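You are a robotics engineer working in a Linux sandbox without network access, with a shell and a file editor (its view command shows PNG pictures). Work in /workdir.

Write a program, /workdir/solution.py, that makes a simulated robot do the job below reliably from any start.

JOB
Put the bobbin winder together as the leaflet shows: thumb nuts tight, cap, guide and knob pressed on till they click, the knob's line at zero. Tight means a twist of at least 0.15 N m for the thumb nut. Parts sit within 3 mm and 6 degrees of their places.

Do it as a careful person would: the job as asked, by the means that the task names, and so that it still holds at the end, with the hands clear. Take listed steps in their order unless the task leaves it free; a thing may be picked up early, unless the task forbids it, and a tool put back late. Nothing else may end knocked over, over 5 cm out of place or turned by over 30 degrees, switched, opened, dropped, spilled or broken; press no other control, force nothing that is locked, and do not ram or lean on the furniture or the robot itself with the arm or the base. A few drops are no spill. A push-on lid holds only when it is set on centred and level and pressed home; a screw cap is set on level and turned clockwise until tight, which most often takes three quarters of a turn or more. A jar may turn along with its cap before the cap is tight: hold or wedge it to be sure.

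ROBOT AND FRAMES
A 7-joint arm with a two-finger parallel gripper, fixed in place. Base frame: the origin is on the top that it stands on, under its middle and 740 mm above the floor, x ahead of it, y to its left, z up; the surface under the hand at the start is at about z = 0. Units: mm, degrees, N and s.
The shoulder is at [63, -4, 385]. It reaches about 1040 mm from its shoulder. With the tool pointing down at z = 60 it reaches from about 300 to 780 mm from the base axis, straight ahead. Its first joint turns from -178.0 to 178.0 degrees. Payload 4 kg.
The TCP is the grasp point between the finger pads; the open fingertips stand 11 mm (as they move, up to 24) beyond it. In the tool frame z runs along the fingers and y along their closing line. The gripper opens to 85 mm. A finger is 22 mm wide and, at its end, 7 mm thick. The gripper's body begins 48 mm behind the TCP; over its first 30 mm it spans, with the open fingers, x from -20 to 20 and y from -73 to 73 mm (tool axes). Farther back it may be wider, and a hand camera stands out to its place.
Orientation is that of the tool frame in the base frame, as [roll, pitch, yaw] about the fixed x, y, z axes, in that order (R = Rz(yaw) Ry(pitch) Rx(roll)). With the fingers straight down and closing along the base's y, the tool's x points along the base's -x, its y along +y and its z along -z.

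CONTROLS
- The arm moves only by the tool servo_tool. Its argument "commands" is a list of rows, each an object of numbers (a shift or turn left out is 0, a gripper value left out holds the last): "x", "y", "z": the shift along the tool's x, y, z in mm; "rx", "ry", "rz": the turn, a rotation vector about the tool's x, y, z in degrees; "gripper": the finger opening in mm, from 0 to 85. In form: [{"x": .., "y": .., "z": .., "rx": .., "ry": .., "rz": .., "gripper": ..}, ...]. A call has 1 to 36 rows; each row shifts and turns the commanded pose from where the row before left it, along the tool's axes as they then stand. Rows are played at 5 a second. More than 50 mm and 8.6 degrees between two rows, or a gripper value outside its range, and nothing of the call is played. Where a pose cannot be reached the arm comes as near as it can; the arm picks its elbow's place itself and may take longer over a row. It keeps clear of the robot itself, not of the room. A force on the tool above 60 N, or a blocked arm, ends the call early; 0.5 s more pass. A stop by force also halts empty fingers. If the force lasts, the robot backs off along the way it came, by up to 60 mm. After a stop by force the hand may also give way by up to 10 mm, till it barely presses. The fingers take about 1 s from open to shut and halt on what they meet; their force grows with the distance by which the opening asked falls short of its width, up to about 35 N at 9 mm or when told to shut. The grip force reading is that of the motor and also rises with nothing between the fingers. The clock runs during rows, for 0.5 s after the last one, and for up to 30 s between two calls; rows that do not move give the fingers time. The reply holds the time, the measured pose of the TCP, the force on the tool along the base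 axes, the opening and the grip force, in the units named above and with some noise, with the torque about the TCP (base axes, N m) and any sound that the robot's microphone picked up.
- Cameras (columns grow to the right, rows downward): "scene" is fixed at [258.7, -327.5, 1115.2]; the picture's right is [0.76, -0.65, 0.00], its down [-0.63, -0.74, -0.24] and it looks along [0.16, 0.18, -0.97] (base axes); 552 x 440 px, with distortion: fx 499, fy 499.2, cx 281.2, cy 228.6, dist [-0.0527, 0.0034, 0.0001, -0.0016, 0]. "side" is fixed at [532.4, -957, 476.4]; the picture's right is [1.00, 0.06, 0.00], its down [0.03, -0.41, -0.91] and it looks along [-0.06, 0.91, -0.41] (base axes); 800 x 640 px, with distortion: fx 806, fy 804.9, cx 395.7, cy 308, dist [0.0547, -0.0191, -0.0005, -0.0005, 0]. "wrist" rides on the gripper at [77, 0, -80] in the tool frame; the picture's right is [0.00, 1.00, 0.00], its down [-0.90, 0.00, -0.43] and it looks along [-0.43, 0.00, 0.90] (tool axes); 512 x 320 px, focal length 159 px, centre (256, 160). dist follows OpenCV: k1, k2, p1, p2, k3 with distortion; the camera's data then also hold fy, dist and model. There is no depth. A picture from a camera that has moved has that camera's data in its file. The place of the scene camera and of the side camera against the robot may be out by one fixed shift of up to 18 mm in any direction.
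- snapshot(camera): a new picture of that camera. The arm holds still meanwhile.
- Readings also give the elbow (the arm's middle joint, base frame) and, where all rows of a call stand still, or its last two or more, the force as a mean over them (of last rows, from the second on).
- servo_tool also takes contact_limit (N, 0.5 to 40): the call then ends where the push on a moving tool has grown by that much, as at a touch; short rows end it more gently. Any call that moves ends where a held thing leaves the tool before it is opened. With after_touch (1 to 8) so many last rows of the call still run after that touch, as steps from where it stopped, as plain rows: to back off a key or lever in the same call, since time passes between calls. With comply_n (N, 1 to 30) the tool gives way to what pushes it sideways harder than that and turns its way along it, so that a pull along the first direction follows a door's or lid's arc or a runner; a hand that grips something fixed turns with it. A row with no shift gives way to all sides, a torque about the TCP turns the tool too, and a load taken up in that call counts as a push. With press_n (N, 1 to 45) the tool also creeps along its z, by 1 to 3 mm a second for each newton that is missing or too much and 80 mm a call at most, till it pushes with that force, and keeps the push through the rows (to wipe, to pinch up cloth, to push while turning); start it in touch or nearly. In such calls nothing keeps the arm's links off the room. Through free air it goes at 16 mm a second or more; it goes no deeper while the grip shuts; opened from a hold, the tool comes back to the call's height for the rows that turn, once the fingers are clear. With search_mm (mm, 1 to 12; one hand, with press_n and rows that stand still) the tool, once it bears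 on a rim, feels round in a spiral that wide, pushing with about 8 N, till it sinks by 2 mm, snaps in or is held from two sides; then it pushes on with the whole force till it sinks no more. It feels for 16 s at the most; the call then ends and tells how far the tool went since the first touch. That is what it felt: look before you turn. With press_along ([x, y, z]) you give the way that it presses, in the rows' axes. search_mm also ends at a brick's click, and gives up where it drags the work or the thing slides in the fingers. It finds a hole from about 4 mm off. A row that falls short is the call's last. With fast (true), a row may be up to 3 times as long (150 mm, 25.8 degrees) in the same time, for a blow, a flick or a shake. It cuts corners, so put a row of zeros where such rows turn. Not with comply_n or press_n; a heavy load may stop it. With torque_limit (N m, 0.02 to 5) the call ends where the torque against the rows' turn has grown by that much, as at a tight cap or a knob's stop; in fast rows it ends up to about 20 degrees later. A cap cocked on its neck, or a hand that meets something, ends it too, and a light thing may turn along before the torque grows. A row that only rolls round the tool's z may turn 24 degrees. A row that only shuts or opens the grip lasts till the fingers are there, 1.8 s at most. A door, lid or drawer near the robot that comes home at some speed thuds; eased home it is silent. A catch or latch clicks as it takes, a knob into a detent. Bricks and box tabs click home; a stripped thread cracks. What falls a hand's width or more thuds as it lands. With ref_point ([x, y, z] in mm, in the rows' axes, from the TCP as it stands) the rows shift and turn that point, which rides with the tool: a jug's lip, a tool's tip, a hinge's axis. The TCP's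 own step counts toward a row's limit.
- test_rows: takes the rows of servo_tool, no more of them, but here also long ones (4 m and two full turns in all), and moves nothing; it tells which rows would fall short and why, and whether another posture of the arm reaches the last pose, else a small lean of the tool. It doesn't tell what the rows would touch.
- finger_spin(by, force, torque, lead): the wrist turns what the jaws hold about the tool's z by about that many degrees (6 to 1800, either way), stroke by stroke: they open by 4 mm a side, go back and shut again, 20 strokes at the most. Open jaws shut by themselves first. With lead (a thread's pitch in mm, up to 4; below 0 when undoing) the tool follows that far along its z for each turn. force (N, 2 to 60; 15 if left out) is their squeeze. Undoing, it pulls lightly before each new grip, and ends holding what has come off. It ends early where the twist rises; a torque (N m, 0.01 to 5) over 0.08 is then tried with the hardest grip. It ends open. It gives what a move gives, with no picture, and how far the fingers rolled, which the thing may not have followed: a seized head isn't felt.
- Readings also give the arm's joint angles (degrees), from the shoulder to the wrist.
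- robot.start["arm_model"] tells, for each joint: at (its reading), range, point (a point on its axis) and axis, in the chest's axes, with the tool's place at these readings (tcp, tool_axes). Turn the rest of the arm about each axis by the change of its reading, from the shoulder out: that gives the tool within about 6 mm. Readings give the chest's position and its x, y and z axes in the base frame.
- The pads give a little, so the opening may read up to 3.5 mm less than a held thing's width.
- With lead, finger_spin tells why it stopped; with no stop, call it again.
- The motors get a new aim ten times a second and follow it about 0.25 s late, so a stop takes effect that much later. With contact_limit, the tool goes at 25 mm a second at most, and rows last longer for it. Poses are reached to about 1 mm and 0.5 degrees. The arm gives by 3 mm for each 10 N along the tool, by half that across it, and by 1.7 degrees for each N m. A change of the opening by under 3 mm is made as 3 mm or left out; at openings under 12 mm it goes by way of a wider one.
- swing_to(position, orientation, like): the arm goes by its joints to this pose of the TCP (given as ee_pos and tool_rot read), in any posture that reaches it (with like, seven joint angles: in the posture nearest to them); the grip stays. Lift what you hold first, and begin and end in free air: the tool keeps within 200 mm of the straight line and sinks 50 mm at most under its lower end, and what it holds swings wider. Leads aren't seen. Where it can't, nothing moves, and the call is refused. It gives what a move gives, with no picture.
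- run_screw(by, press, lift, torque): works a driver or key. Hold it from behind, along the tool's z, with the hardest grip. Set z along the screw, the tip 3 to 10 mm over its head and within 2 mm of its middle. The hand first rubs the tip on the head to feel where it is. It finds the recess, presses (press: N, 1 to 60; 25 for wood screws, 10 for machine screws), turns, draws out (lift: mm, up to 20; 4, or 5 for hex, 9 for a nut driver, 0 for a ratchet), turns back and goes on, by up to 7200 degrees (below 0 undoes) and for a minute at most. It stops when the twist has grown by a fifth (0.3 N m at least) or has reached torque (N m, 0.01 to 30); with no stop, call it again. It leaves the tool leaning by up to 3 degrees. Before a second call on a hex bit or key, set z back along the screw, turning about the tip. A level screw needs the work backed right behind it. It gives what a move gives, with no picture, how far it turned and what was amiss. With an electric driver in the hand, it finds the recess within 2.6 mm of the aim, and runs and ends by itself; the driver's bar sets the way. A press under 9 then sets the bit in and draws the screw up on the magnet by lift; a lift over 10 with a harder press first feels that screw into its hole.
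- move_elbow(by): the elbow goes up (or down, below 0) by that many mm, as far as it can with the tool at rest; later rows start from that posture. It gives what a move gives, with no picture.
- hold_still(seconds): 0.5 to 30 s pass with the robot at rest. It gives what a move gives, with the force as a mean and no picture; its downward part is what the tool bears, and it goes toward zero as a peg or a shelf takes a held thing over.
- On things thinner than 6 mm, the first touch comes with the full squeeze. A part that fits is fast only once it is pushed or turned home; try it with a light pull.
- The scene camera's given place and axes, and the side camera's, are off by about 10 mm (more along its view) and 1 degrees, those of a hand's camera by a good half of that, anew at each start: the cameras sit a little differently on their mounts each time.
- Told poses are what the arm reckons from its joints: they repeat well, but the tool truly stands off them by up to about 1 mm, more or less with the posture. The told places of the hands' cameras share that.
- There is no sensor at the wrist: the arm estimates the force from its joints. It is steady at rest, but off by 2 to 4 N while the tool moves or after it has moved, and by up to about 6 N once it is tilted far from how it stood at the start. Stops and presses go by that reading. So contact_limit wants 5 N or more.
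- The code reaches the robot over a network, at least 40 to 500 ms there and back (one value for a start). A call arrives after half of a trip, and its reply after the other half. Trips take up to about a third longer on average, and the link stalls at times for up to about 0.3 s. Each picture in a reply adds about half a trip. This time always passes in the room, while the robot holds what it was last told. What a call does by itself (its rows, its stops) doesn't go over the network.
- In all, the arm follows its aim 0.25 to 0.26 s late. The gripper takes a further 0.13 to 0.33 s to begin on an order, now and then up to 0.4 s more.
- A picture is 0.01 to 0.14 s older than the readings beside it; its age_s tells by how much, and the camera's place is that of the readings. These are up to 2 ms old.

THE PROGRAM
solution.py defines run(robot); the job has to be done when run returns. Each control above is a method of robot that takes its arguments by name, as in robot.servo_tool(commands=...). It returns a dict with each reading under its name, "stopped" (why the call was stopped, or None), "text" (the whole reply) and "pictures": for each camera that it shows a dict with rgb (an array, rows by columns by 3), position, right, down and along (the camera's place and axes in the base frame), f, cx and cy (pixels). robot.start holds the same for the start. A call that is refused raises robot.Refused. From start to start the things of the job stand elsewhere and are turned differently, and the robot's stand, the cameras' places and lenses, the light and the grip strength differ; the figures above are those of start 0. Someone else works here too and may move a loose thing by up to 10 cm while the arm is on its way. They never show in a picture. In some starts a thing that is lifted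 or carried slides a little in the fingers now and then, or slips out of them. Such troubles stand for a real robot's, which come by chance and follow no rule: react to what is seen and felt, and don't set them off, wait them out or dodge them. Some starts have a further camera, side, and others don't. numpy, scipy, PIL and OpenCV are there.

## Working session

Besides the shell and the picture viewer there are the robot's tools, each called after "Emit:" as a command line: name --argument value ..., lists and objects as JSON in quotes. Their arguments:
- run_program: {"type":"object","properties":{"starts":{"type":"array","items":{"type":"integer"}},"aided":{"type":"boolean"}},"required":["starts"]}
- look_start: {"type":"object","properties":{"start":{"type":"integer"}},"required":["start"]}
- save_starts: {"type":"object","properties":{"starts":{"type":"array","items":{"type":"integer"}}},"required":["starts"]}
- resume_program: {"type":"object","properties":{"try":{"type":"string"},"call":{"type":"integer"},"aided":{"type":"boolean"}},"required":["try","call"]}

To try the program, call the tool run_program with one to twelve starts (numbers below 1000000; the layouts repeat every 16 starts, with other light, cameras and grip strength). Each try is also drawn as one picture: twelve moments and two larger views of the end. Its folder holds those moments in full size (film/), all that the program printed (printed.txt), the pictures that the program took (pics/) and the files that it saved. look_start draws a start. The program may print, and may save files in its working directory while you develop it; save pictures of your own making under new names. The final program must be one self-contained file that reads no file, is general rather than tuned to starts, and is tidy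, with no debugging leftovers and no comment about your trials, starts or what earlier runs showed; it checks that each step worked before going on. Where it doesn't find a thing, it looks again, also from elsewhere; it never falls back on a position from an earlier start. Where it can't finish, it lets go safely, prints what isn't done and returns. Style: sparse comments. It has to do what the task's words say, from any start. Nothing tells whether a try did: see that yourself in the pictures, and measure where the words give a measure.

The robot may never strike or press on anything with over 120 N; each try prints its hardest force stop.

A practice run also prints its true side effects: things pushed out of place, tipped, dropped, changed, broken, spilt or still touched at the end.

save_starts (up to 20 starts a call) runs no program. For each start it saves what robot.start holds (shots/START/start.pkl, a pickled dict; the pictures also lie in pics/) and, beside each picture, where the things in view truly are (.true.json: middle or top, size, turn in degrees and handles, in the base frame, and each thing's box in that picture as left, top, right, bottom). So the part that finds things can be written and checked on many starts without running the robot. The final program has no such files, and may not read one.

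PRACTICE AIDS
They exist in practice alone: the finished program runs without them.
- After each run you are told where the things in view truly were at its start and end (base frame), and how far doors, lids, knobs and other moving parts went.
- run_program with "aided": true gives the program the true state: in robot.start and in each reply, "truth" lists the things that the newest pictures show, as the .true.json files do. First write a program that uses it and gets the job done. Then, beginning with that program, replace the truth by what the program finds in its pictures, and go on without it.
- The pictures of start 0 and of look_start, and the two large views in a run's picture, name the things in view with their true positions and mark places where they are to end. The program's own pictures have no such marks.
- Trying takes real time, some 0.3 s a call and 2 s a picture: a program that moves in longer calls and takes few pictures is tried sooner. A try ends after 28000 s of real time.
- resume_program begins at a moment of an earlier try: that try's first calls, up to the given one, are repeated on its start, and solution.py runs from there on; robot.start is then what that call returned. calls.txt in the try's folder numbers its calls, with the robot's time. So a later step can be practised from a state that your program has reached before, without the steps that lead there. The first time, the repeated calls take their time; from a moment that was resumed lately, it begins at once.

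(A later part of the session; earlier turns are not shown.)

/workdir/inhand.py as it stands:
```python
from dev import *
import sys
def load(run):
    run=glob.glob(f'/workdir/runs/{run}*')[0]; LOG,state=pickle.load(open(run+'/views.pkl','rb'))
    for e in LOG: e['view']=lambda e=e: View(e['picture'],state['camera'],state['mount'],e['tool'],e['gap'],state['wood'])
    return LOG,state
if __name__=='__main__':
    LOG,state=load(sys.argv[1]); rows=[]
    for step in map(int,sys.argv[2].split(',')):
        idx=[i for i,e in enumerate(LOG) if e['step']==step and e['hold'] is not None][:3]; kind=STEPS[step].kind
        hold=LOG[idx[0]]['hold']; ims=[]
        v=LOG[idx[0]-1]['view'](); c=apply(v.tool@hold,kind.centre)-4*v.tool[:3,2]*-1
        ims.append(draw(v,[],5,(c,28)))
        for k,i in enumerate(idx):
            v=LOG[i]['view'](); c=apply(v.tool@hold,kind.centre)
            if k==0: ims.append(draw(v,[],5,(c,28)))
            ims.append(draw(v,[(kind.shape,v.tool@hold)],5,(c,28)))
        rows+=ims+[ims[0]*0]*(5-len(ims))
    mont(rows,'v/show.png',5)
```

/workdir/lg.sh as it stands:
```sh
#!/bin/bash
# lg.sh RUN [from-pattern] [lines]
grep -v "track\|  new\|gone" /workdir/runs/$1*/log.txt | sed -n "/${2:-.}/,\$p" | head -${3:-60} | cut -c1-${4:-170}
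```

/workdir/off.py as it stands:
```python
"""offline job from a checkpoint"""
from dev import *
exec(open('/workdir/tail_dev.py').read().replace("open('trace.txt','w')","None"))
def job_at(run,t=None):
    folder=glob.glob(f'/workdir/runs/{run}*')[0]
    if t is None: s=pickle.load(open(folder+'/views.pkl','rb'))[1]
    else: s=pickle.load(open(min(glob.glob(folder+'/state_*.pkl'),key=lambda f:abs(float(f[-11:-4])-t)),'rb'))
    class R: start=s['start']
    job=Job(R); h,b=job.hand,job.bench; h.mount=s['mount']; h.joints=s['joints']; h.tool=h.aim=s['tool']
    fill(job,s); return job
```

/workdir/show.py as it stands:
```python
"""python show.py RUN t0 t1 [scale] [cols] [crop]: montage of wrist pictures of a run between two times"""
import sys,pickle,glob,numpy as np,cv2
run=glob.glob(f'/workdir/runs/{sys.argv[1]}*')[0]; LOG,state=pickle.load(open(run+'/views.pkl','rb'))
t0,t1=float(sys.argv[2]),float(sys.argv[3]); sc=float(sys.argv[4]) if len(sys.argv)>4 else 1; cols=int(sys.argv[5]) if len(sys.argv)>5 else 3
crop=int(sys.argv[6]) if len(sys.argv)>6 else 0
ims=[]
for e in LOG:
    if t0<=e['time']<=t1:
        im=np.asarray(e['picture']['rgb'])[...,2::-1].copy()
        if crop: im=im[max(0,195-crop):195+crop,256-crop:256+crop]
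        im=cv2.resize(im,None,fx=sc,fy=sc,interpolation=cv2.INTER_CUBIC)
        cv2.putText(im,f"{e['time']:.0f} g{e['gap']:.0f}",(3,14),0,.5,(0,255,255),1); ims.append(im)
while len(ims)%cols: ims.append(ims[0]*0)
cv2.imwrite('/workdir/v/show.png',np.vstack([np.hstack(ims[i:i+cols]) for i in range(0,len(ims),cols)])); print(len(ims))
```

Emit:
run_program --starts '[0,1,2,4,5,6,7,10,11,12,13,14]' --aided true

```text
start 0: the program ran to its end; ended at 1819 s after 900 calls; force stops 0; side effects: none; picture: runs/016_start0/film.png
truly, at the start (base frame, mm): winder housing middle [469.0, -42.0, 58.0], turned -60.0 degrees; tension base middle [259.0, 50.0, 5.0], turned 10.0 degrees; felt washer middle [308.0, 298.0, 26.0], turned -48.0 degrees; tension disc middle [268.0, 343.0, 26.0], turned -48.0 degrees; tension disc middle [348.0, 254.0, 26.0], turned -48.0 degrees; felt washer middle [388.0, 210.0, 26.0], turned -48.0 degrees; tension spring middle [93.0, 229.0, 8.0], turned -38.0 degrees; stop lever middle [390.0, -186.0, 5.0], turned 74.0 degrees; drive collar middle [645.0, -422.0, 5.0], turned 98.0 degrees; empty bobbin middle [566.0, -261.0, 6.0], turned -62.0 degrees; felt pad middle [216.0, -55.0, 5.0], turned -105.0 degrees; cone holder middle [227.0, 459.0, 21.0], turned -94.0 degrees; quilting thread cone middle [195.0, 274.0, 50.0], turned 43.0 degrees; square mast middle [234.0, 380.0, 89.0], turned -48.0 degrees; eyelet bar middle [643.0, -13.0, 14.0], turned -55.0 degrees; thumb nut middle [237.0, 193.0, 7.0], turned 100.0 degrees
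truly, at the end (base frame, mm): winder housing middle [469.0, -42.0, 58.0], turned -60.0 degrees; tension base middle [443.0, -67.0, 59.0], turned -34.0 degrees; felt washer middle [443.0, -68.0, 74.0], turned -120.0 degrees; tension disc middle [443.0, -67.0, 71.0], turned -60.0 degrees; tension disc middle [442.0, -67.0, 68.0], turned -108.0 degrees; felt washer middle [442.0, -68.0, 65.0], turned -94.0 degrees; tension spring middle [442.0, -67.0, 84.0], turned -147.0 degrees; stop lever middle [534.0, -121.0, 69.0], turned -150.0 degrees; drive collar middle [484.0, -142.0, 59.0], turned -6.0 degrees; empty bobbin middle [484.0, -142.0, 70.0], turned -32.0 degrees; felt pad middle [451.0, 53.0, 59.0], turned -73.0 degrees; cone holder middle [451.0, 53.0, 84.0], turned -139.0 degrees; quilting thread cone middle [450.0, 54.0, 113.0], turned -1.0 degrees; square mast middle [484.0, -3.0, 129.0], turned -60.0 degrees; eyelet bar middle [484.0, -3.0, 198.0], turned 120.0 degrees; thumb nut middle [551.0, -110.0, 81.0], turned 36.0 degrees
left 0 cpu 82

start 1: the program ran to its end; ended at 1558 s after 773 calls; force stops 0; side effects: none; picture: runs/016_start1/film.png
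truly, at the start (base frame, mm): winder housing middle [527.0, -38.0, 58.0], turned 132.0 degrees; tension base middle [325.0, -24.0, 5.0], turned -119.0 degrees; felt washer middle [298.0, 211.0, 26.0], turned -42.0 degrees; tension disc middle [254.0, 251.0, 26.0], turned -42.0 degrees; tension disc middle [342.0, 170.0, 26.0], turned -42.0 degrees; felt washer middle [387.0, 130.0, 26.0], turned -42.0 degrees; tension spring middle [334.0, 347.0, 8.0], turned -126.0 degrees; stop lever middle [445.0, -131.0, 5.0], turned 179.0 degrees; drive collar middle [672.0, -326.0, 5.0], turned 165.0 degrees; empty bobbin middle [532.0, -237.0, 6.0], turned 66.0 degrees; felt pad middle [303.0, -208.0, 5.0], turned 139.0 degrees; cone holder middle [357.0, -73.0, 21.0], turned 126.0 degrees; quilting thread cone middle [177.0, 388.0, 50.0], turned 175.0 degrees; square mast middle [217.0, 285.0, 89.0], turned -42.0 degrees; eyelet bar middle [517.0, -454.0, 14.0], turned 49.0 degrees; thumb nut middle [292.0, 67.0, 7.0], turned -7.0 degrees
truly, at the end (base frame, mm): winder housing middle [527.0, -38.0, 58.0], turned 132.0 degrees; tension base middle [548.0, -8.0, 59.0], turned -78.0 degrees; felt washer middle [549.0, -8.0, 74.0], turned -94.0 degrees; tension disc middle [549.0, -8.0, 71.0], turned -48.0 degrees; tension disc middle [549.0, -8.0, 68.0], turned -78.0 degrees; tension spring middle [549.0, -7.0, 84.0], turned 169.0 degrees; stop lever middle [450.0, 27.0, 69.0], turned 42.0 degrees; drive collar middle [493.0, 58.0, 59.0], turned 92.0 degrees; empty bobbin middle [493.0, 57.0, 70.0], turned 22.0 degrees; felt pad middle [564.0, -128.0, 59.0], turned 160.0 degrees; cone holder middle [565.0, -128.0, 84.0], turned 121.0 degrees; quilting thread cone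 middle [564.0, -127.0, 113.0], turned 171.0 degrees; square mast middle [521.0, -79.0, 129.0], turned -48.0 degrees; eyelet bar middle [521.0, -79.0, 198.0], turned 132.0 degrees; thumb nut middle [549.0, -8.0, 99.0], turned -66.0 degrees; thumb nut middle [434.0, 13.0, 81.0], turned -69.0 degrees
left 0 cpu 42

start 2: the program ran to its end; ended at 1521 s after 753 calls; force stops 0; side effects: none; picture: runs/016_start2/film.png
truly, at the start (base frame, mm): winder housing middle [413.0, -109.0, 58.0], turned -42.0 degrees; tension base middle [243.0, -172.0, 5.0], turned 176.0 degrees; felt washer middle [312.0, 186.0, 26.0], turned -42.0 degrees; tension disc middle [267.0, 226.0, 26.0], turned -42.0 degrees; tension disc middle [357.0, 146.0, 26.0], turned -42.0 degrees; felt washer middle [401.0, 106.0, 26.0], turned -42.0 degrees; tension spring middle [315.0, -277.0, 8.0], turned 100.0 degrees; stop lever middle [774.0, -360.0, 5.0], turned 69.0 degrees; drive collar middle [639.0, -101.0, 5.0], turned -43.0 degrees; empty bobbin middle [419.0, -305.0, 6.0], turned 6.0 degrees; felt pad middle [519.0, -15.0, 5.0], turned 137.0 degrees; cone holder middle [434.0, 52.0, 21.0], turned 119.0 degrees; quilting thread cone middle [107.0, 333.0, 50.0], turned -90.0 degrees; square mast middle [230.0, 259.0, 89.0], turned -42.0 degrees; eyelet bar middle [798.0, -189.0, 14.0], turned 114.0 degrees; thumb nut middle [294.0, 41.0, 7.0], turned -74.0 degrees
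truly, at the end (base frame, mm): winder housing middle [413.0, -109.0, 58.0], turned -42.0 degrees; tension base middle [395.0, -141.0, 59.0], turned -165.0 degrees; felt washer middle [395.0, -141.0, 74.0], turned -102.0 degrees; tension disc middle [395.0, -141.0, 71.0], turned -72.0 degrees; tension disc middle [395.0, -141.0, 68.0], turned -102.0 degrees; felt washer middle [395.0, -142.0, 65.0], turned -86.0 degrees; tension spring middle [395.0, -141.0, 84.0], turned 118.0 degrees; stop lever middle [498.0, -165.0, 69.0], turned -132.0 degrees; drive collar middle [457.0, -200.0, 59.0], turned 5.0 degrees; empty bobbin middle [457.0, -201.0, 70.0], turned 9.0 degrees; felt pad middle [367.0, -23.0, 59.0], turned 122.0 degrees; cone holder middle [367.0, -23.0, 84.0], turned 107.0 degrees; quilting thread cone middle [367.0, -24.0, 113.0], turned -103.0 degrees; square mast middle [414.0, -67.0, 129.0], turned -132.0 degrees; eyelet bar middle [415.0, -67.0, 198.0], turned -42.0 degrees; thumb nut middle [395.0, -141.0, 99.0], turned 160.0 degrees
left 0 cpu 37

start 4: the program ran to its end; ended at 1667 s after 790 calls; force stops 0; side effects: none; picture: runs/016_start4/film.png
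truly, at the start (base frame, mm): winder housing middle [431.0, -92.0, 58.0], turned -45.0 degrees; tension base middle [249.0, 28.0, 5.0], turned -46.0 degrees; felt washer middle [303.0, 223.0, 26.0], turned -47.0 degrees; tension disc middle [262.0, 267.0, 26.0], turned -47.0 degrees; tension disc middle [344.0, 179.0, 26.0], turned -47.0 degrees; felt washer middle [385.0, 135.0, 26.0], turned -47.0 degrees; tension spring middle [484.0, 35.0, 8.0], turned 140.0 degrees; stop lever middle [409.0, -305.0, 5.0], turned -78.0 degrees; drive collar middle [658.0, -342.0, 5.0], turned -153.0 degrees; empty bobbin middle [588.0, -175.0, 6.0], turned -18.0 degrees; felt pad middle [381.0, 318.0, 5.0], turned -95.0 degrees; cone holder middle [263.0, -151.0, 21.0], turned 42.0 degrees; quilting thread cone middle [175.0, 378.0, 50.0], turned -76.0 degrees; square mast middle [228.0, 303.0, 89.0], turned -47.0 degrees; eyelet bar middle [802.0, -225.0, 14.0], turned -123.0 degrees; thumb nut middle [171.0, -13.0, 7.0], turned -113.0 degrees
truly, at the end (base frame, mm): winder housing middle [431.0, -92.0, 58.0], turned -45.0 degrees; tension base middle [410.0, -123.0, 59.0], turned -90.0 degrees; felt washer middle [410.0, -123.0, 74.0], turned -105.0 degrees; tension disc middle [410.0, -123.0, 71.0], turned -61.0 degrees; tension disc middle [410.0, -123.0, 68.0], turned -91.0 degrees; felt washer middle [410.0, -123.0, 65.0], turned -91.0 degrees; tension spring middle [411.0, -123.0, 84.0], turned -25.0 degrees; stop lever middle [512.0, -151.0, 69.0], turned -136.0 degrees; drive collar middle [470.0, -185.0, 59.0], turned -3.0 degrees; empty bobbin middle [470.0, -186.0, 70.0], turned 11.0 degrees; felt pad middle [389.0, -4.0, 59.0], turned -131.0 degrees;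 cone holder middle [389.0, -4.0, 84.0], turned 73.0 degrees; quilting thread cone middle [389.0, -4.0, 113.0], turned -60.0 degrees; square mast middle [435.0, -51.0, 129.0], turned -135.0 degrees; eyelet bar middle [435.0, -50.0, 198.0], turned -46.0 degrees; thumb nut middle [527.0, -138.0, 81.0], turned -18.0 degrees
left 0 cpu 41

start 5: the program ran to its end; ended at 1236 s after 553 calls; force stops 0; side effects: none; picture: runs/016_start5/film.png
truly, at the start (base frame, mm): winder housing middle [486.0, -62.0, 58.0], turned 124.0 degrees; tension base middle [426.0, 157.0, 5.0], turned 66.0 degrees; felt washer middle [269.0, 282.0, 26.0], turned -44.0 degrees; tension disc middle [226.0, 323.0, 26.0], turned -44.0 degrees; tension disc middle [313.0, 240.0, 26.0], turned -44.0 degrees; felt washer middle [356.0, 199.0, 26.0], turned -44.0 degrees; tension spring middle [383.0, 279.0, 8.0], turned 18.0 degrees; stop lever middle [509.0, -380.0, 5.0], turned 86.0 degrees; drive collar middle [599.0, 19.0, 5.0], turned -77.0 degrees; empty bobbin middle [374.0, -335.0, 6.0], turned -115.0 degrees; felt pad middle [323.0, 96.0, 5.0], turned 55.0 degrees; cone holder middle [232.0, 219.0, 21.0], turned -173.0 degrees; quilting thread cone middle [26.0, 325.0, 50.0], turned 19.0 degrees; square mast middle [190.0, 358.0, 89.0], turned -44.0 degrees; eyelet bar middle [727.0, -200.0, 14.0], turned 109.0 degrees; thumb nut middle [178.0, 74.0, 7.0], turned -49.0 degrees
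truly, at the end (base frame, mm): winder housing middle [486.0, -62.0, 58.0], turned 124.0 degrees; tension base middle [511.0, -36.0, 59.0], turned 25.0 degrees; felt washer middle [511.0, -36.0, 74.0], turned -77.0 degrees; tension disc middle [511.0, -36.0, 71.0], turned -57.0 degrees; tension disc middle [511.0, -36.0, 68.0], turned -89.0 degrees; felt washer middle [511.0, -36.0, 65.0], turned -86.0 degrees; tension spring middle [511.0, -36.0, 84.0], turned -32.0 degrees; stop lever middle [417.0, 12.0, 69.0], turned 34.0 degrees; drive collar middle [465.0, 37.0, 59.0], turned -57.0 degrees; empty bobbin middle [465.0, 37.0, 70.0], turned -67.0 degrees; felt pad middle [323.0, 96.0, 5.0], turned 55.0 degrees; cone holder middle [232.0, 219.0, 21.0], turned -173.0 degrees; quilting thread cone middle [26.0, 325.0, 50.0], turned 19.0 degrees; square mast middle [190.0, 358.0, 89.0], turned -44.0 degrees; eyelet bar middle [727.0, -200.0, 14.0], turned 109.0 degrees; thumb nut middle [400.0, 1.0, 81.0], turned -94.0 degrees
END no free way there
left 6 cpu 95

start 6: the program ran to its end; ended at 3954 s after 1761 calls; force stops 0; side effects: none; picture: runs/016_start6/film.png
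truly, at the start (base frame, mm): winder housing middle [613.0, -87.0, 58.0], turned 127.0 degrees; tension base middle [324.0, 316.0, 5.0], turned -138.0 degrees; felt washer middle [286.0, 258.0, 26.0], turned -45.0 degrees; tension disc middle [244.0, 301.0, 26.0], turned -45.0 degrees; tension disc middle [329.0, 216.0, 26.0], turned -45.0 degrees; felt washer middle [371.0, 173.0, 26.0], turned -45.0 degrees; tension spring middle [137.0, 257.0, 8.0], turned -86.0 degrees; stop lever middle [423.0, -332.0, 5.0], turned -80.0 degrees; drive collar middle [536.0, 91.0, 5.0], turned -37.0 degrees; empty bobbin middle [440.0, -270.0, 6.0], turned -113.0 degrees; felt pad middle [372.0, 68.0, 5.0], turned -143.0 degrees; cone holder middle [203.0, 5.0, 21.0], turned -163.0 degrees; quilting thread cone middle [63.0, 284.0, 50.0], turned 76.0 degrees; square mast middle [208.0, 336.0, 89.0], turned -45.0 degrees; eyelet bar middle [699.0, -437.0, 14.0], turned -121.0 degrees; thumb nut middle [290.0, 22.0, 7.0], turned 59.0 degrees
truly, at the end (base frame, mm): winder housing middle [613.0, -87.0, 58.0], turned 127.0 degrees; tension base middle [637.0, -60.0, 59.0], turned -83.0 degrees; felt washer middle [637.0, -59.0, 74.0], turned -99.0 degrees; tension disc middle [638.0, -59.0, 71.0], turned -54.0 degrees; tension disc middle [637.0, -60.0, 68.0], turned -98.0 degrees; felt washer middle [637.0, -60.0, 65.0], turned -83.0 degrees; tension spring middle [637.0, -60.0, 84.0], turned 102.0 degrees; stop lever middle [541.0, -17.0, 69.0], turned 37.0 degrees; drive collar middle [587.0, 11.0, 59.0], turned 180.0 degrees; empty bobbin middle [587.0, 10.0, 70.0], turned 29.0 degrees; felt pad middle [641.0, -181.0, 114.0], turned 130.0 degrees; cone holder middle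 [203.0, 5.0, 21.0], turned -163.0 degrees; quilting thread cone middle [63.0, 284.0, 50.0], turned 76.0 degrees; square mast middle [208.0, 336.0, 89.0], turned -45.0 degrees; eyelet bar middle [699.0, -437.0, 14.0], turned -121.0 degrees; thumb nut middle [524.0, -29.0, 81.0], turned 24.0 degrees
END it does not go home
left 5 cpu 499

start 7: the program ran to its end; ended at 5160 s after 2727 calls; force stops 0; side effects: none; picture: runs/016_start7/film.png
truly, at the start (base frame, mm): winder housing middle [444.0, 320.0, 58.0], turned -92.0 degrees; tension base middle [558.0, 326.0, 5.0], turned -63.0 degrees; felt washer middle [764.0, 120.0, 26.0], turned -177.0 degrees; tension disc middle [823.0, 123.0, 26.0], turned -177.0 degrees; tension disc middle [704.0, 117.0, 26.0], turned -177.0 degrees; felt washer middle [644.0, 114.0, 26.0], turned -177.0 degrees; tension spring middle [687.0, 25.0, 8.0], turned -47.0 degrees; stop lever middle [2.0, 260.0, 5.0], turned 180.0 degrees; drive collar middle [322.0, 245.0, 5.0], turned 95.0 degrees; empty bobbin middle [283.0, 379.0, 6.0], turned -76.0 degrees; felt pad middle [506.0, 75.0, 5.0], turned -88.0 degrees; cone holder middle [821.0, 328.0, 21.0], turned -102.0 degrees; quilting thread cone middle [608.0, 226.0, 50.0], turned 15.0 degrees; square mast middle [873.0, 126.0, 89.0], turned -177.0 degrees; eyelet bar middle [233.0, 145.0, 14.0], turned -135.0 degrees; thumb nut middle [679.0, 265.0, 7.0], turned 179.0 degrees
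truly, at the end (base frame, mm): winder housing middle [310.0, 361.0, 58.0], turned -99.0 degrees; tension base middle [273.0, 359.0, 59.0], turned -140.0 degrees; felt washer middle [764.0, 120.0, 26.0], turned -177.0 degrees; tension disc middle [546.0, 314.0, 2.0], turned 161.0 degrees; tension disc middle [704.0, 117.0, 26.0], turned -177.0 degrees; felt washer middle [273.0, 359.0, 66.0], turned -66.0 degrees; tension spring middle [687.0, 25.0, 8.0], turned -47.0 degrees; stop lever middle [2.0, 260.0, 5.0], turned 180.0 degrees; drive collar middle [218.0, 322.0, 5.0], turned 21.0 degrees; empty bobbin middle [228.0, 395.0, 6.0], turned -111.0 degrees; felt pad middle [506.0, 75.0, 5.0], turned -88.0 degrees; cone holder middle [821.0, 328.0, 21.0], turned -102.0 degrees; quilting thread cone middle [608.0, 226.0, 50.0], turned 15.0 degrees; square mast middle [873.0, 126.0, 89.0], turned -177.0 degrees; eyelet bar middle [233.0, 145.0, 14.0], turned -135.0 degrees; thumb nut middle [679.0, 265.0, 7.0], turned 179.0 degrees
END there is no way to take it
left 17 cpu 318

start 10: the program ran to its end; ended at 1438 s after 612 calls; force stops 0; side effects: none; picture: runs/016_start10/film.png
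truly, at the start (base frame, mm): winder housing middle [268.0, -164.0, 58.0], turned -92.0 degrees; tension base middle [131.0, -251.0, 5.0], turned -113.0 degrees; felt washer middle [430.0, 203.0, 26.0], turned -84.0 degrees; tension disc middle [424.0, 262.0, 26.0], turned -84.0 degrees; tension disc middle [435.0, 143.0, 26.0], turned -84.0 degrees; felt washer middle [441.0, 83.0, 26.0], turned -84.0 degrees; tension spring middle [132.0, -58.0, 8.0], turned -53.0 degrees; stop lever middle [87.0, -174.0, 5.0], turned 76.0 degrees; drive collar middle [425.0, -30.0, 5.0], turned -62.0 degrees; empty bobbin middle [273.0, -399.0, 6.0], turned -135.0 degrees; felt pad middle [225.0, 64.0, 5.0], turned 148.0 degrees; cone holder middle [351.0, 18.0, 21.0], turned -178.0 degrees; quilting thread cone middle [222.0, 242.0, 50.0], turned -74.0 degrees; square mast middle [419.0, 312.0, 89.0], turned -84.0 degrees; eyelet bar middle [404.0, -200.0, 14.0], turned -80.0 degrees; thumb nut middle [348.0, 254.0, 7.0], turned 94.0 degrees
truly, at the end (base frame, mm): winder housing middle [268.0, -164.0, 58.0], turned -92.0 degrees; tension base middle [231.0, -171.0, 59.0], turned -60.0 degrees; felt washer middle [232.0, -171.0, 74.0], turned -153.0 degrees; tension disc middle [231.0, -171.0, 71.0], turned -93.0 degrees; tension disc middle [231.0, -171.0, 68.0], turned -153.0 degrees; felt washer middle [231.0, -171.0, 65.0], turned -138.0 degrees; tension spring middle [231.0, -170.0, 84.0], turned -174.0 degrees; stop lever middle [279.0, -264.0, 69.0], turned 177.0 degrees; drive collar middle [225.0, -257.0, 59.0], turned -96.0 degrees; empty bobbin middle [226.0, -256.0, 70.0], turned -137.0 degrees; felt pad middle [225.0, 64.0, 5.0], turned 148.0 degrees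; cone holder middle [351.0, 18.0, 21.0], turned -178.0 degrees; quilting thread cone middle [222.0, 242.0, 50.0], turned -74.0 degrees; square mast middle [419.0, 312.0, 89.0], turned -84.0 degrees; eyelet bar middle [404.0, -200.0, 14.0], turned -80.0 degrees; thumb nut middle [299.0, -265.0, 81.0], turned -155.0 degrees
END it does not go home
left 6 cpu 83

start 11: the program ran to its end; ended at 1302 s after 595 calls; force stops 0; side effects: none; picture: runs/016_start11/film.png
truly, at the start (base frame, mm): winder housing middle [451.0, 55.0, 58.0], turned -59.0 degrees; tension base middle [268.0, 140.0, 5.0], turned 76.0 degrees; felt washer middle [232.0, 299.0, 26.0], turned -48.0 degrees; tension disc middle [192.0, 344.0, 26.0], turned -48.0 degrees; tension disc middle [272.0, 254.0, 26.0], turned -48.0 degrees; felt washer middle [312.0, 210.0, 26.0], turned -48.0 degrees; tension spring middle [10.0, 436.0, 8.0], turned 128.0 degrees; stop lever middle [336.0, -148.0, 5.0], turned -175.0 degrees; drive collar middle [571.0, -245.0, 5.0], turned 3.0 degrees; empty bobbin middle [413.0, -206.0, 6.0], turned 35.0 degrees; felt pad middle [166.0, -85.0, 5.0], turned 150.0 degrees; cone holder middle [297.0, 344.0, 21.0], turned -139.0 degrees; quilting thread cone middle [7.0, 269.0, 50.0], turned -23.0 degrees; square mast middle [159.0, 381.0, 89.0], turned -48.0 degrees; eyelet bar middle [710.0, -42.0, 14.0], turned -12.0 degrees; thumb nut middle [158.0, 222.0, 7.0], turned -20.0 degrees
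truly, at the end (base frame, mm): winder housing middle [451.0, 55.0, 58.0], turned -59.0 degrees; tension base middle [425.0, 29.0, 59.0], turned 46.0 degrees; felt washer middle [424.0, 30.0, 74.0], turned -101.0 degrees; tension disc middle [424.0, 30.0, 71.0], turned -43.0 degrees; tension disc middle [424.0, 29.0, 68.0], turned -104.0 degrees; felt washer middle [424.0, 30.0, 65.0], turned -92.0 degrees; tension spring middle [424.0, 29.0, 84.0], turned 114.0 degrees; stop lever middle [517.0, -23.0, 69.0], turned -149.0 degrees; drive collar middle [467.0, -46.0, 59.0], turned 35.0 degrees; empty bobbin middle [467.0, -45.0, 70.0], turned 161.0 degrees; felt pad middle [166.0, -85.0, 5.0], turned 150.0 degrees; cone holder middle [297.0, 344.0, 21.0], turned -139.0 degrees; quilting thread cone middle [7.0, 269.0, 50.0], turned -23.0 degrees; square mast middle [159.0, 381.0, 89.0], turned -48.0 degrees; eyelet bar middle [710.0, -42.0, 14.0], turned -12.0 degrees; thumb nut middle [533.0, -12.0, 81.0], turned -100.0 degrees
END it does not go home
left 6 cpu 55

start 12: the program ran to its end; ended at 458 s after 303 calls; force stops 0; side effects: none; picture: runs/016_start12/film.png
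truly, at the start (base frame, mm): winder housing middle [438.0, -64.0, 58.0], turned 71.0 degrees; tension base middle [446.0, 364.0, 5.0], turned -159.0 degrees; felt washer middle [251.0, 294.0, 26.0], turned -45.0 degrees; tension disc middle [208.0, 336.0, 26.0], turned -45.0 degrees; tension disc middle [293.0, 251.0, 26.0], turned -45.0 degrees; felt washer middle [336.0, 209.0, 26.0], turned -45.0 degrees; tension spring middle [188.0, 195.0, 8.0], turned -97.0 degrees; stop lever middle [626.0, -135.0, 5.0], turned -99.0 degrees; drive collar middle [585.0, -382.0, 5.0], turned 91.0 degrees; empty bobbin middle [324.0, -259.0, 6.0], turned 9.0 degrees; felt pad middle [240.0, 54.0, 5.0], turned -41.0 degrees; cone holder middle [83.0, 379.0, 21.0], turned 146.0 degrees; quilting thread cone middle [278.0, 478.0, 50.0], turned -75.0 degrees; square mast middle [173.0, 371.0, 89.0], turned -45.0 degrees; eyelet bar middle [724.0, -211.0, 14.0], turned -9.0 degrees; thumb nut middle [130.0, 297.0, 7.0], turned 25.0 degrees
truly, at the end (base frame, mm): winder housing middle [438.0, -64.0, 58.0], turned 71.0 degrees; felt washer middle [474.0, -68.0, 74.0], turned -110.0 degrees; tension disc middle [475.0, -69.0, 71.0], turned -50.0 degrees; tension disc middle [474.0, -68.0, 68.0], turned -94.0 degrees; felt washer middle [474.0, -68.0, 65.0], turned -79.0 degrees; tension spring middle [474.0, -69.0, 84.0], turned -162.0 degrees; stop lever middle [626.0, -135.0, 5.0], turned -99.0 degrees; drive collar middle [585.0, -382.0, 5.0], turned 91.0 degrees; empty bobbin middle [324.0, -259.0, 6.0], turned 9.0 degrees; felt pad middle [240.0, 54.0, 5.0], turned -41.0 degrees; cone holder middle [83.0, 379.0, 21.0], turned 146.0 degrees; quilting thread cone middle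 [278.0, 478.0, 50.0], turned -75.0 degrees; square mast middle [173.0, 371.0, 89.0], turned -45.0 degrees; eyelet bar middle [724.0, -211.0, 14.0], turned -9.0 degrees; thumb nut middle [185.0, 318.0, 21.0], turned 28.0 degrees; thumb nut middle [537.0, -236.0, 7.0], turned -35.0 degrees
e = seek(views, kind, apply(fixture, spots), 25, self.things())
                  ~~~~^^^^^^^^^^^^^^^^^^^^^^^^^^^^^^^^^^^^^^^^^^^^^^^^^^^^^^^
  File "solution.py", line 837, in seek
    guesses = [guess for spot in spots for guess in guesses_near(views, kind, stance, spot, reach, others)]
                                                    ~~~~~~~~~~~~^^^^^^^^^^^^^^^^^^^^^^^^^^^^^^^^^^^^^^^^^^
  File "solution.py", line 803, in guesses_near
    shifts = level_grid(reach, max(0.9 * views[0].grain(spot), 1.2))
                                         ~~~~~^^^
IndexError: list index out of range

left 13 cpu 27

start 13: the program ran to its end; ended at 1635 s after 802 calls; force stops 0; side effects: none; picture: runs/016_start13/film.png
truly, at the start (base frame, mm): winder housing middle [177.0, -438.0, 58.0], turned 8.0 degrees; tension base middle [561.0, -40.0, 5.0], turned -108.0 degrees; felt washer middle [375.0, 34.0, 26.0], turned -88.0 degrees; tension disc middle [373.0, 94.0, 26.0], turned -88.0 degrees; tension disc middle [377.0, -25.0, 26.0], turned -88.0 degrees; felt washer middle [379.0, -85.0, 26.0], turned -88.0 degrees; tension spring middle [79.0, -317.0, 8.0], turned -160.0 degrees; stop lever middle [222.0, -560.0, 5.0], turned -165.0 degrees; drive collar middle [321.0, -255.0, 5.0], turned -82.0 degrees; empty bobbin middle [145.0, -580.0, 6.0], turned -130.0 degrees; felt pad middle [248.0, -245.0, 5.0], turned 125.0 degrees; cone holder middle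 [266.0, 207.0, 21.0], turned 56.0 degrees; quilting thread cone middle [456.0, 163.0, 50.0], turned -176.0 degrees; square mast middle [371.0, 144.0, 89.0], turned -88.0 degrees; eyelet bar middle [431.0, -526.0, 14.0], turned 94.0 degrees; thumb nut middle [403.0, -185.0, 7.0], turned 34.0 degrees
truly, at the end (base frame, mm): winder housing middle [177.0, -438.0, 58.0], turned 8.0 degrees; tension base middle [191.0, -472.0, 59.0], turned 95.0 degrees; felt washer middle [190.0, -472.0, 74.0], turned -157.0 degrees; tension disc middle [190.0, -472.0, 71.0], turned -127.0 degrees; tension disc middle [191.0, -472.0, 68.0], turned -172.0 degrees; felt washer middle [191.0, -472.0, 65.0], turned -158.0 degrees; tension spring middle [191.0, -472.0, 84.0], turned 91.0 degrees; stop lever middle [273.0, -408.0, 69.0], turned -82.0 degrees; drive collar middle [276.0, -462.0, 59.0], turned -105.0 degrees; empty bobbin middle [276.0, -462.0, 70.0], turned 118.0 degrees; felt pad middle [81.0, -420.0, 59.0], turned 13.0 degrees; cone holder middle [81.0, -420.0, 84.0], turned 64.0 degrees; quilting thread cone middle [82.0, -420.0, 113.0], turned 88.0 degrees; square mast middle [146.0, -410.0, 129.0], turned -82.0 degrees; eyelet bar middle [146.0, -410.0, 198.0], turned -172.0 degrees; thumb nut middle [190.0, -472.0, 99.0], turned -52.0 degrees
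left 0 cpu 55

start 14: the program ran to its end; ended at 1528 s after 721 calls; force stops 0; side effects: none; picture: runs/016_start14/film.png
truly, at the start (base frame, mm): winder housing middle [520.0, -115.0, 58.0], turned 125.0 degrees; tension base middle [186.0, 164.0, 5.0], turned 138.0 degrees; felt washer middle [322.0, 223.0, 26.0], turned -45.0 degrees; tension disc middle [279.0, 265.0, 26.0], turned -45.0 degrees; tension disc middle [364.0, 180.0, 26.0], turned -45.0 degrees; felt washer middle [407.0, 138.0, 26.0], turned -45.0 degrees; tension spring middle [205.0, 238.0, 8.0], turned 69.0 degrees; stop lever middle [351.0, -212.0, 5.0], turned 81.0 degrees; drive collar middle [336.0, -126.0, 5.0], turned -148.0 degrees; empty bobbin middle [458.0, -304.0, 6.0], turned -90.0 degrees; felt pad middle [377.0, 304.0, 5.0], turned -84.0 degrees; cone holder middle [344.0, 1.0, 21.0], turned -177.0 degrees; quilting thread cone middle [464.0, 357.0, 50.0], turned -113.0 degrees; square mast middle [244.0, 301.0, 89.0], turned -45.0 degrees; eyelet bar middle [768.0, -256.0, 14.0], turned -40.0 degrees; thumb nut middle [224.0, 3.0, 7.0], turned 52.0 degrees
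truly, at the end (base frame, mm): winder housing middle [520.0, -115.0, 58.0], turned 125.0 degrees; tension base middle [545.0, -88.0, 59.0], turned -53.0 degrees; felt washer middle [545.0, -88.0, 74.0], turned -100.0 degrees; tension disc middle [545.0, -88.0, 71.0], turned -56.0 degrees; tension disc middle [545.0, -87.0, 68.0], turned -86.0 degrees; felt washer middle [544.0, -87.0, 65.0], turned -71.0 degrees; tension spring middle [545.0, -88.0, 84.0], turned -106.0 degrees; stop lever middle [450.0, -41.0, 69.0], turned 34.0 degrees; drive collar middle [497.0, -16.0, 59.0], turned -112.0 degrees; empty bobbin middle [497.0, -16.0, 70.0], turned 95.0 degrees; felt pad middle [547.0, -208.0, 59.0], turned -123.0 degrees; cone holder middle [546.0, -208.0, 84.0], turned 158.0 degrees; quilting thread cone middle [545.0, -209.0, 113.0], turned -93.0 degrees; square mast middle [509.0, -155.0, 129.0], turned 125.0 degrees; eyelet bar middle [509.0, -155.0, 198.0], turned -55.0 degrees; thumb nut middle [545.0, -87.0, 99.0], turned -10.0 degrees
left 0 cpu 35
```

```bash
cd /workdir && for s in 5 10 11; do echo "== $s"; ./lg.sh 016_start$s/ '^knob' 34 150; done
```

```text
== 5
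== 10
== 11grep: /workdir/runs/016_start5/*/log.txt: No such file or directory
grep: /workdir/runs/016_start10/*/log.txt: No such file or directory
grep: /workdir/runs/016_start11/*/log.txt: No such file or directory
```

```bash
cd /workdir && ls runs | tail -14; grep -c TROUBLE runs/016_*/log.txt; grep -h "SLID" runs/016_*/log.txt | cut -c1-170
```

```text
014_start9
015_start8
016_start0
016_start1
016_start10
016_start11
016_start12
016_start13
016_start14
016_start2
016_start4
016_start5
016_start6
016_start7
runs/016_start0/log.txt:2
runs/016_start1/log.txt:1
runs/016_start10/log.txt:15
runs/016_start11/log.txt:14
runs/016_start12/log.txt:1
runs/016_start13/log.txt:2
runs/016_start14/log.txt:0
runs/016_start2/log.txt:1
runs/016_start4/log.txt:1
runs/016_start5/log.txt:24
runs/016_start6/log.txt:12
runs/016_start7/log.txt:13
   measure 0.49 [-0.2  0.1 -0.2  0. ] | 0.82 [ -0.3   0.2  -0.2 -16.1] SLID 
   measure 0.37 [0.3 0.  0.2 0. ] | 0.74 [ 0.2  0.4  0.3 17. ] SLID 
   measure 0.37 [-0. -0. -0. -0.] | 0.79 [ 1.6 -0.2  2.3  0.2] SLID 
   measure 0.1 [ 0.7  0.1  0.5 -0. ] | 0.88 [ 1.6  0.1  2.8 -0.8] SLID T[3.1 0.2 0.5] tilt 2/0
   measure 0.47 [0.7 0.  0.6 0. ] | 0.91 [ 0.1 -0.1  0.6  4.4] SLID T[-0.3  0.4  0.5] tilt 1/0
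   measure 0.47 [ 0.3 -0.1  0.2  0. ] | 0.81 [-0.1 -0.1 -0.4  5.2] SLID T[-0.4  0.6  0.3] tilt 2/0
   measure 0.46 [-0.6  0.3 -0.4 -0.1] | 0.78 [ 0.   0.   0.1 -6.6] SLID T[ 0.5  0.6 -1.6] tilt 1/1
   measure 0.39 [-0.5  0.1 -0.4 -0. ] | 0.64 [-0.   0.1 -2.2 -8.4] SLID 
```

```bash
cd /workdir && sed -i 's#/workdir/runs/$1\*/log.txt#/workdir/runs/$1/log.txt#' lg.sh && sed -i "s#runs/{run}\*#runs/{run}#" off.py inhand.py && sed -i "s#runs/{sys.argv\[1\]}\*#runs/{sys.argv[1]}#" show.py && for s in 5 10 11; do echo "== $s"; ./lg.sh 016_start$s '^knob' 26 150; done
```

```text
== 5
knob t 1167.3 nothing [108. 302.   8.] lean 0.0 tilt 0.0 cost 0.6 
   review {'spring': 0.11, 'collar': 0.39, 'bobbin': 0.05, 'knob': 0.89} [108.6 302.1   8.2]
   near 0.75 [ 0.2 -0.2 -0. ] 0.2 
   measure 0.79 [-0.  -0.  -0.   0.1] | 0.8 [ 0.  -0.  -0.   0.8]  
   TROUBLE 1192.8 the part cannot be fitted as it is held
   TROUBLE 1192.8 no free way there
   TROUBLE 1192.8 no free way there
   TROUBLE 1192.8 no free way there
   TROUBLE 1192.8 no free way there
   TROUBLE 1192.8 no free way there
   TROUBLE 1192.8 no free way there
   TROUBLE 1192.8 no free way there
   TROUBLE 1192.8 no free way there
   TROUBLE 1192.8 no free way there
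   TROUBLE 1192.8 no free way there
   TROUBLE 1192.8 no free way there
   TROUBLE 1192.8 no free way there
   TROUBLE 1192.8 no free way there
   TROUBLE 1192.8 no free way there
   TROUBLE 1192.8 no free way there
   TROUBLE 1192.8 no free way there
   TROUBLE 1192.8 no free way there
   TROUBLE 1192.8 no free way there
   TROUBLE 1192.8 no free way there
   TROUBLE 1192.8 no free way there
   TROUBLE 1192.8 no free way there
== 10
knob t 1360.1 nothing [370. 396.   8.] lean 0.0 tilt 50.0 cost 1.4 
   TROUBLE 1362.1 no free way there
knob t 1366.5 nothing [370. 396.   8.] lean 0.0 tilt 50.0 cost 4.4 
   TROUBLE 1368.3 no free way there
knob t 1372.5 nothing [370. 396.   8.] lean 0.0 tilt 50.0 cost 7.4 
   TROUBLE 1374.2 no free way there
knob t 1378.6 nothing [370. 396.   8.] lean 0.0 tilt 50.0 cost 10.4 
   TROUBLE 1380.5 no free way there
knob t 1385.1 nothing [370. 396.   8.] lean 0.0 tilt 50.0 cost 13.4 
   TROUBLE 1386.9 no free way there
knob t 1391.1 nothing [370. 396.   8.] lean 0.0 tilt 50.0 cost 16.4 
   TROUBLE 1393.0 no free way there
knob t 1397.2 nothing [370. 396.   8.] lean 0.0 tilt 50.0 cost 19.4 
   TROUBLE 1399.2 no free way there
knob t 1403.6 nothing [370. 396.   8.] lean 0.0 tilt 50.0 cost 22.4 
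   TROUBLE 1405.9 no free way there
knob t 1410.1 nothing [370. 396.   8.] lean 0.0 tilt 50.0 cost 25.4 
   TROUBLE 1412.0 no free way there
knob t 1416.4 nothing [370. 396.   8.] lean 0.0 tilt 50.0 cost 28.4 
   TROUBLE 1418.4 no free way there
knob t 1422.7 nothing [370. 396.   8.] lean 0.0 tilt 50.0 cost 31.4 
   TROUBLE 1424.8 no free way there
knob t 1428.9 nothing [370. 396.   8.] lean 0.0 tilt 50.0 cost 34.4 
   TROUBLE 1430.9 no free way there
END it does not go home
== 11
knob t 1231.6 nothing [ 19. 366.   8.] lean 0.0 tilt -10.0 cost 0.8 
   TROUBLE 1233.5 no free way there
knob t 1237.3 nothing [ 19. 366.   8.] lean 0.0 tilt 10.0 cost 0.7 
   TROUBLE 1239.3 no free way there
knob t 1243.7 nothing [ 19. 366.   8.] lean 0.0 tilt 0.0 cost 0.6 
   TROUBLE 1245.5 no free way there
knob t 1249.8 nothing [ 19. 366.   8.] lean 0.0 tilt 30.0 cost 1.0 
   TROUBLE 1251.7 no free way there
knob t 1255.2 nothing [ 19. 366.   8.] lean 0.0 tilt 10.0 cost 1.4 
   TROUBLE 1256.8 no free way there
knob t 1261.1 nothing [ 19. 366.   8.] lean 0.0 tilt -20.0 cost 1.5 
   TROUBLE 1262.7 no free way there
knob t 1266.8 nothing [ 19. 366.   8.] lean 0.0 tilt 10.0 cost 1.9 
   TROUBLE 1268.4 no free way there
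knob t 1272.1 nothing [ 19. 366.   8.] lean 0.0 tilt 0.0 cost 2.3 
   TROUBLE 1273.9 no free way there
knob t 1277.8 nothing [ 19. 366.   8.] lean 0.0 tilt 10.0 cost 2.8 
   TROUBLE 1279.5 no free way there
knob t 1283.3 nothing [ 19. 366.   8.] lean 0.0 tilt 0.0 cost 3.1 
   TROUBLE 1285.1 no free way there
knob t 1289.3 nothing [ 19. 366.   8.] lean 0.0 tilt -40.0 cost 3.2 
   TROUBLE 1290.9 no free way there
knob t 1294.5 nothing [ 19. 366.   8.] lean 0.0 tilt 30.0 cost 4.3 
   TROUBLE 1296.2 no free way there
END it does not go home
```

```bash
cd /workdir && for s in 0 1 2 4 13 14; do echo "== $s"; grep -B4 "TROUBLE\|SLID" runs/016_start$s/log.txt | grep -v "track\|  new\|gone" | cut -c1-150; done
```

```text
== 0
   inspect 0.7 [ 0.   0.1 -0.7] 0
spring t 493.9 nothing [ 93. 229.   8.] lean 0.0 tilt -20.0 cost 0.7 
   review {'spring': 0.83, 'collar': 0.57, 'knob': 0.29} [ 94.  228.7   8. ]
   near 0.14 [-0.1 -0.1 -0.1] -0.0 
   TROUBLE 508.5 the part has moved
--
knob t 1415.9 nothing [ 36. 297.   8.] lean 0.0 tilt 0.0 cost 0.5 
   review {'knob': 0.18} [ 35.8 298.2   8.5]
   seek knob {'upright': (np.float64(0.92), array([ 37., 297.,   8.])), 'inverted': (np.float64(0.72), array([ 38., 297.,  10.])), 'lying': (np.float6
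   TROUBLE 1447.5 there is no way to take it
== 1
guide t 1157.3 nothing [ 448. -270.    7.] lean 90.0 tilt 35.0 cost 0.7 
   review {'guide': 0.55} [ 450.1 -269.8    7.2]
   near 0.4 [-0.5  0.1 -0.1] 7.2 
   measure 0.78 [-0.   0.2 -0.   0. ] | 0.87 [-0.1  0.2 -0.1  3.6]  
   measure 0.49 [-0.2  0.1 -0.2  0. ] | 0.82 [ -0.3   0.2  -0.2 -16.1] SLID 
   measure 0.65 [-0.   0.2 -0.  -0. ] | 0.71 [ 0.3  0.4  0.3 16.8]  
   measure 0.37 [0.3 0.  0.2 0. ] | 0.74 [ 0.2  0.4  0.3 17. ] SLID 
--
   measure 0.34 [-0.1 -0.4 -0.   0.3] | 0.43 [ 0.1 -0.4  0.2  1.7]  T[-0.   0.3 -0.1] tilt 0/0
   enter 0.0 BLOCKED -3.1 off [-0.3 -0.4] F [0.7, 2.5, 1.4]
   TROUBLE 1306.4 the part slipped out of the fingers
== 2
   inspect 0.88 [-0.1 -0.2  0.3] 0.2
pad t 1239.0 nothing [519. -15.   4.] lean 0.0 tilt -10.0 cost 0.2 
   review {'pad': 0.74} [519.5 -15.1   4.1]
   near 0.64 [-0.1 -0.1 -0.1] -0.2 T[-0.6 -0.3 -0.9] tilt 0/0
   TROUBLE 1256.5 the part slipped out of the fingers
== 4
base t 198.9 nothing [250.  28.   5.] lean 0.0 tilt -30.0 cost 0.6 
   review {'base': 0.65, 'bar': 0.17} [250.5  28.6   4.5]
   near 0.74 [-1.8 -0.9 -0.7] -1.1 T[-0.2 -0.2 -1.2] tilt 0/0
   measure 0.73 [-0.5  0.  -0.3  0.1] | 0.79 [-0.2 -0.  -0.4  1.6]  T[-0.4  0.2 -1.5] tilt 0/0
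   measure 0.1 [ 0.7  0.1  0.5 -0. ] | 0.88 [ 1.6  0.1  2.8 -0.8] SLID T[3.1 0.2 0.5] tilt 2/0
--
washer t 262.2 rack [384. 135.  25.] lean 0.0 tilt -10.0 cost 0.2 
   review {'washer': 0.67} [385.9 136.4  25.3]
   near 0.8 [-0.4 -0.5 -0.1] 23.8 T[-1.   0.5 -0.7] tilt 0/0
   measure 0.47 [0.7 0.  0.6 0. ] | 0.91 [ 0.1 -0.1  0.6  4.4] SLID T[-0.3  0.4  0.5] tilt 1/0
--
   review {'washer': 0.69} [303.5 223.7  25.3]
   near 0.79 [-0.3 -0.2  0.1] 24.0 T[-0.6  0.2 -0.6] tilt 0/0
   measure 0.5 [ 0.1 -0.3  0.1  0. ] | 0.85 [-0.1 -0.2 -0.4  4.3]  T[-0.5  0.1 -0.4] tilt 2/0
   measure 0.47 [ 0.3 -0.1  0.2  0. ] | 0.81 [-0.1 -0.1 -0.4  5.2] SLID T[-0.4  0.6  0.3] tilt 2/0
--
   inspect 0.53 [-0.2  0.3 -0.7] 0
nut t 498.0 nothing [171. -13.   8.] lean 0.0 tilt -40.0 cost 0.8 
   review {'nut': 0.57, 'holder': 0.12} [172.  -11.9   8.2]
   near 0.79 [-1.9 -0.7 -0.2] -0.5 T[-0.   0.8 -0.8] tilt 0/0
   TROUBLE 521.0 the part slipped out of the fingers
--
   inspect 0.67 [-0.5  0.4 -1.3] 0
holder t 1405.5 nothing [ 263. -150.   20.] lean 0.0 tilt -20.0 cost 0.4 
   review {'holder': 0.52} [ 263.1 -151.6   20.3]
   near 0.66 [-1.2  1.  -0.9] -1.4 T[ 0.5 -0.2 -1.9] tilt 0/0
   measure 0.46 [-0.6  0.3 -0.4 -0.1] | 0.78 [ 0.   0.   0.1 -6.6] SLID T[ 0.5  0.6 -1.6] tilt 1/1
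== 13
   near 0.6 [0.5 0.2 0.1] 7.3 
   measure 0.85 [ 0.2 -0.2  0.1  0. ] | 0.82 [ 0.6 -0.2 -0.4 -0. ]  
   measure 0.78 [ 1.2 -0.2  0.8  0. ] | 0.84 [1.1 0.  1.5 0. ]  
   measure 0.37 [-0. -0. -0. -0.] | 0.79 [ 1.6 -0.2  2.3  0.2] SLID 
--
   measure 0.44 [-0.3  0.2 -0.1  0.4] | 0.48 [-0.1  0.2 -0.3  1.5]  T[ 1.4 -0.4 -0.4] tilt 0/0
   enter 0.0  -4.5 off [-0.1  0.3] F [-2.2, 1.5, 1.4]
   TROUBLE 1348.6 the part slipped out of the fingers
--
   inspect 0.67 [-0.1 -0.2 -0.7] 0
cone t 1469.2 nothing [456. 163.  45.] lean 0.0 tilt 0.0 cost 0.1 
   review {'cone': 0.79} [455.7 162.3  44.7]
   near 0.68 [ 0.   0.1 -0.1] 0.0 T[-0.1 -0.7  0. ] tilt 0/0
   TROUBLE 1490.3 the part slipped out of the fingers
== 14
```

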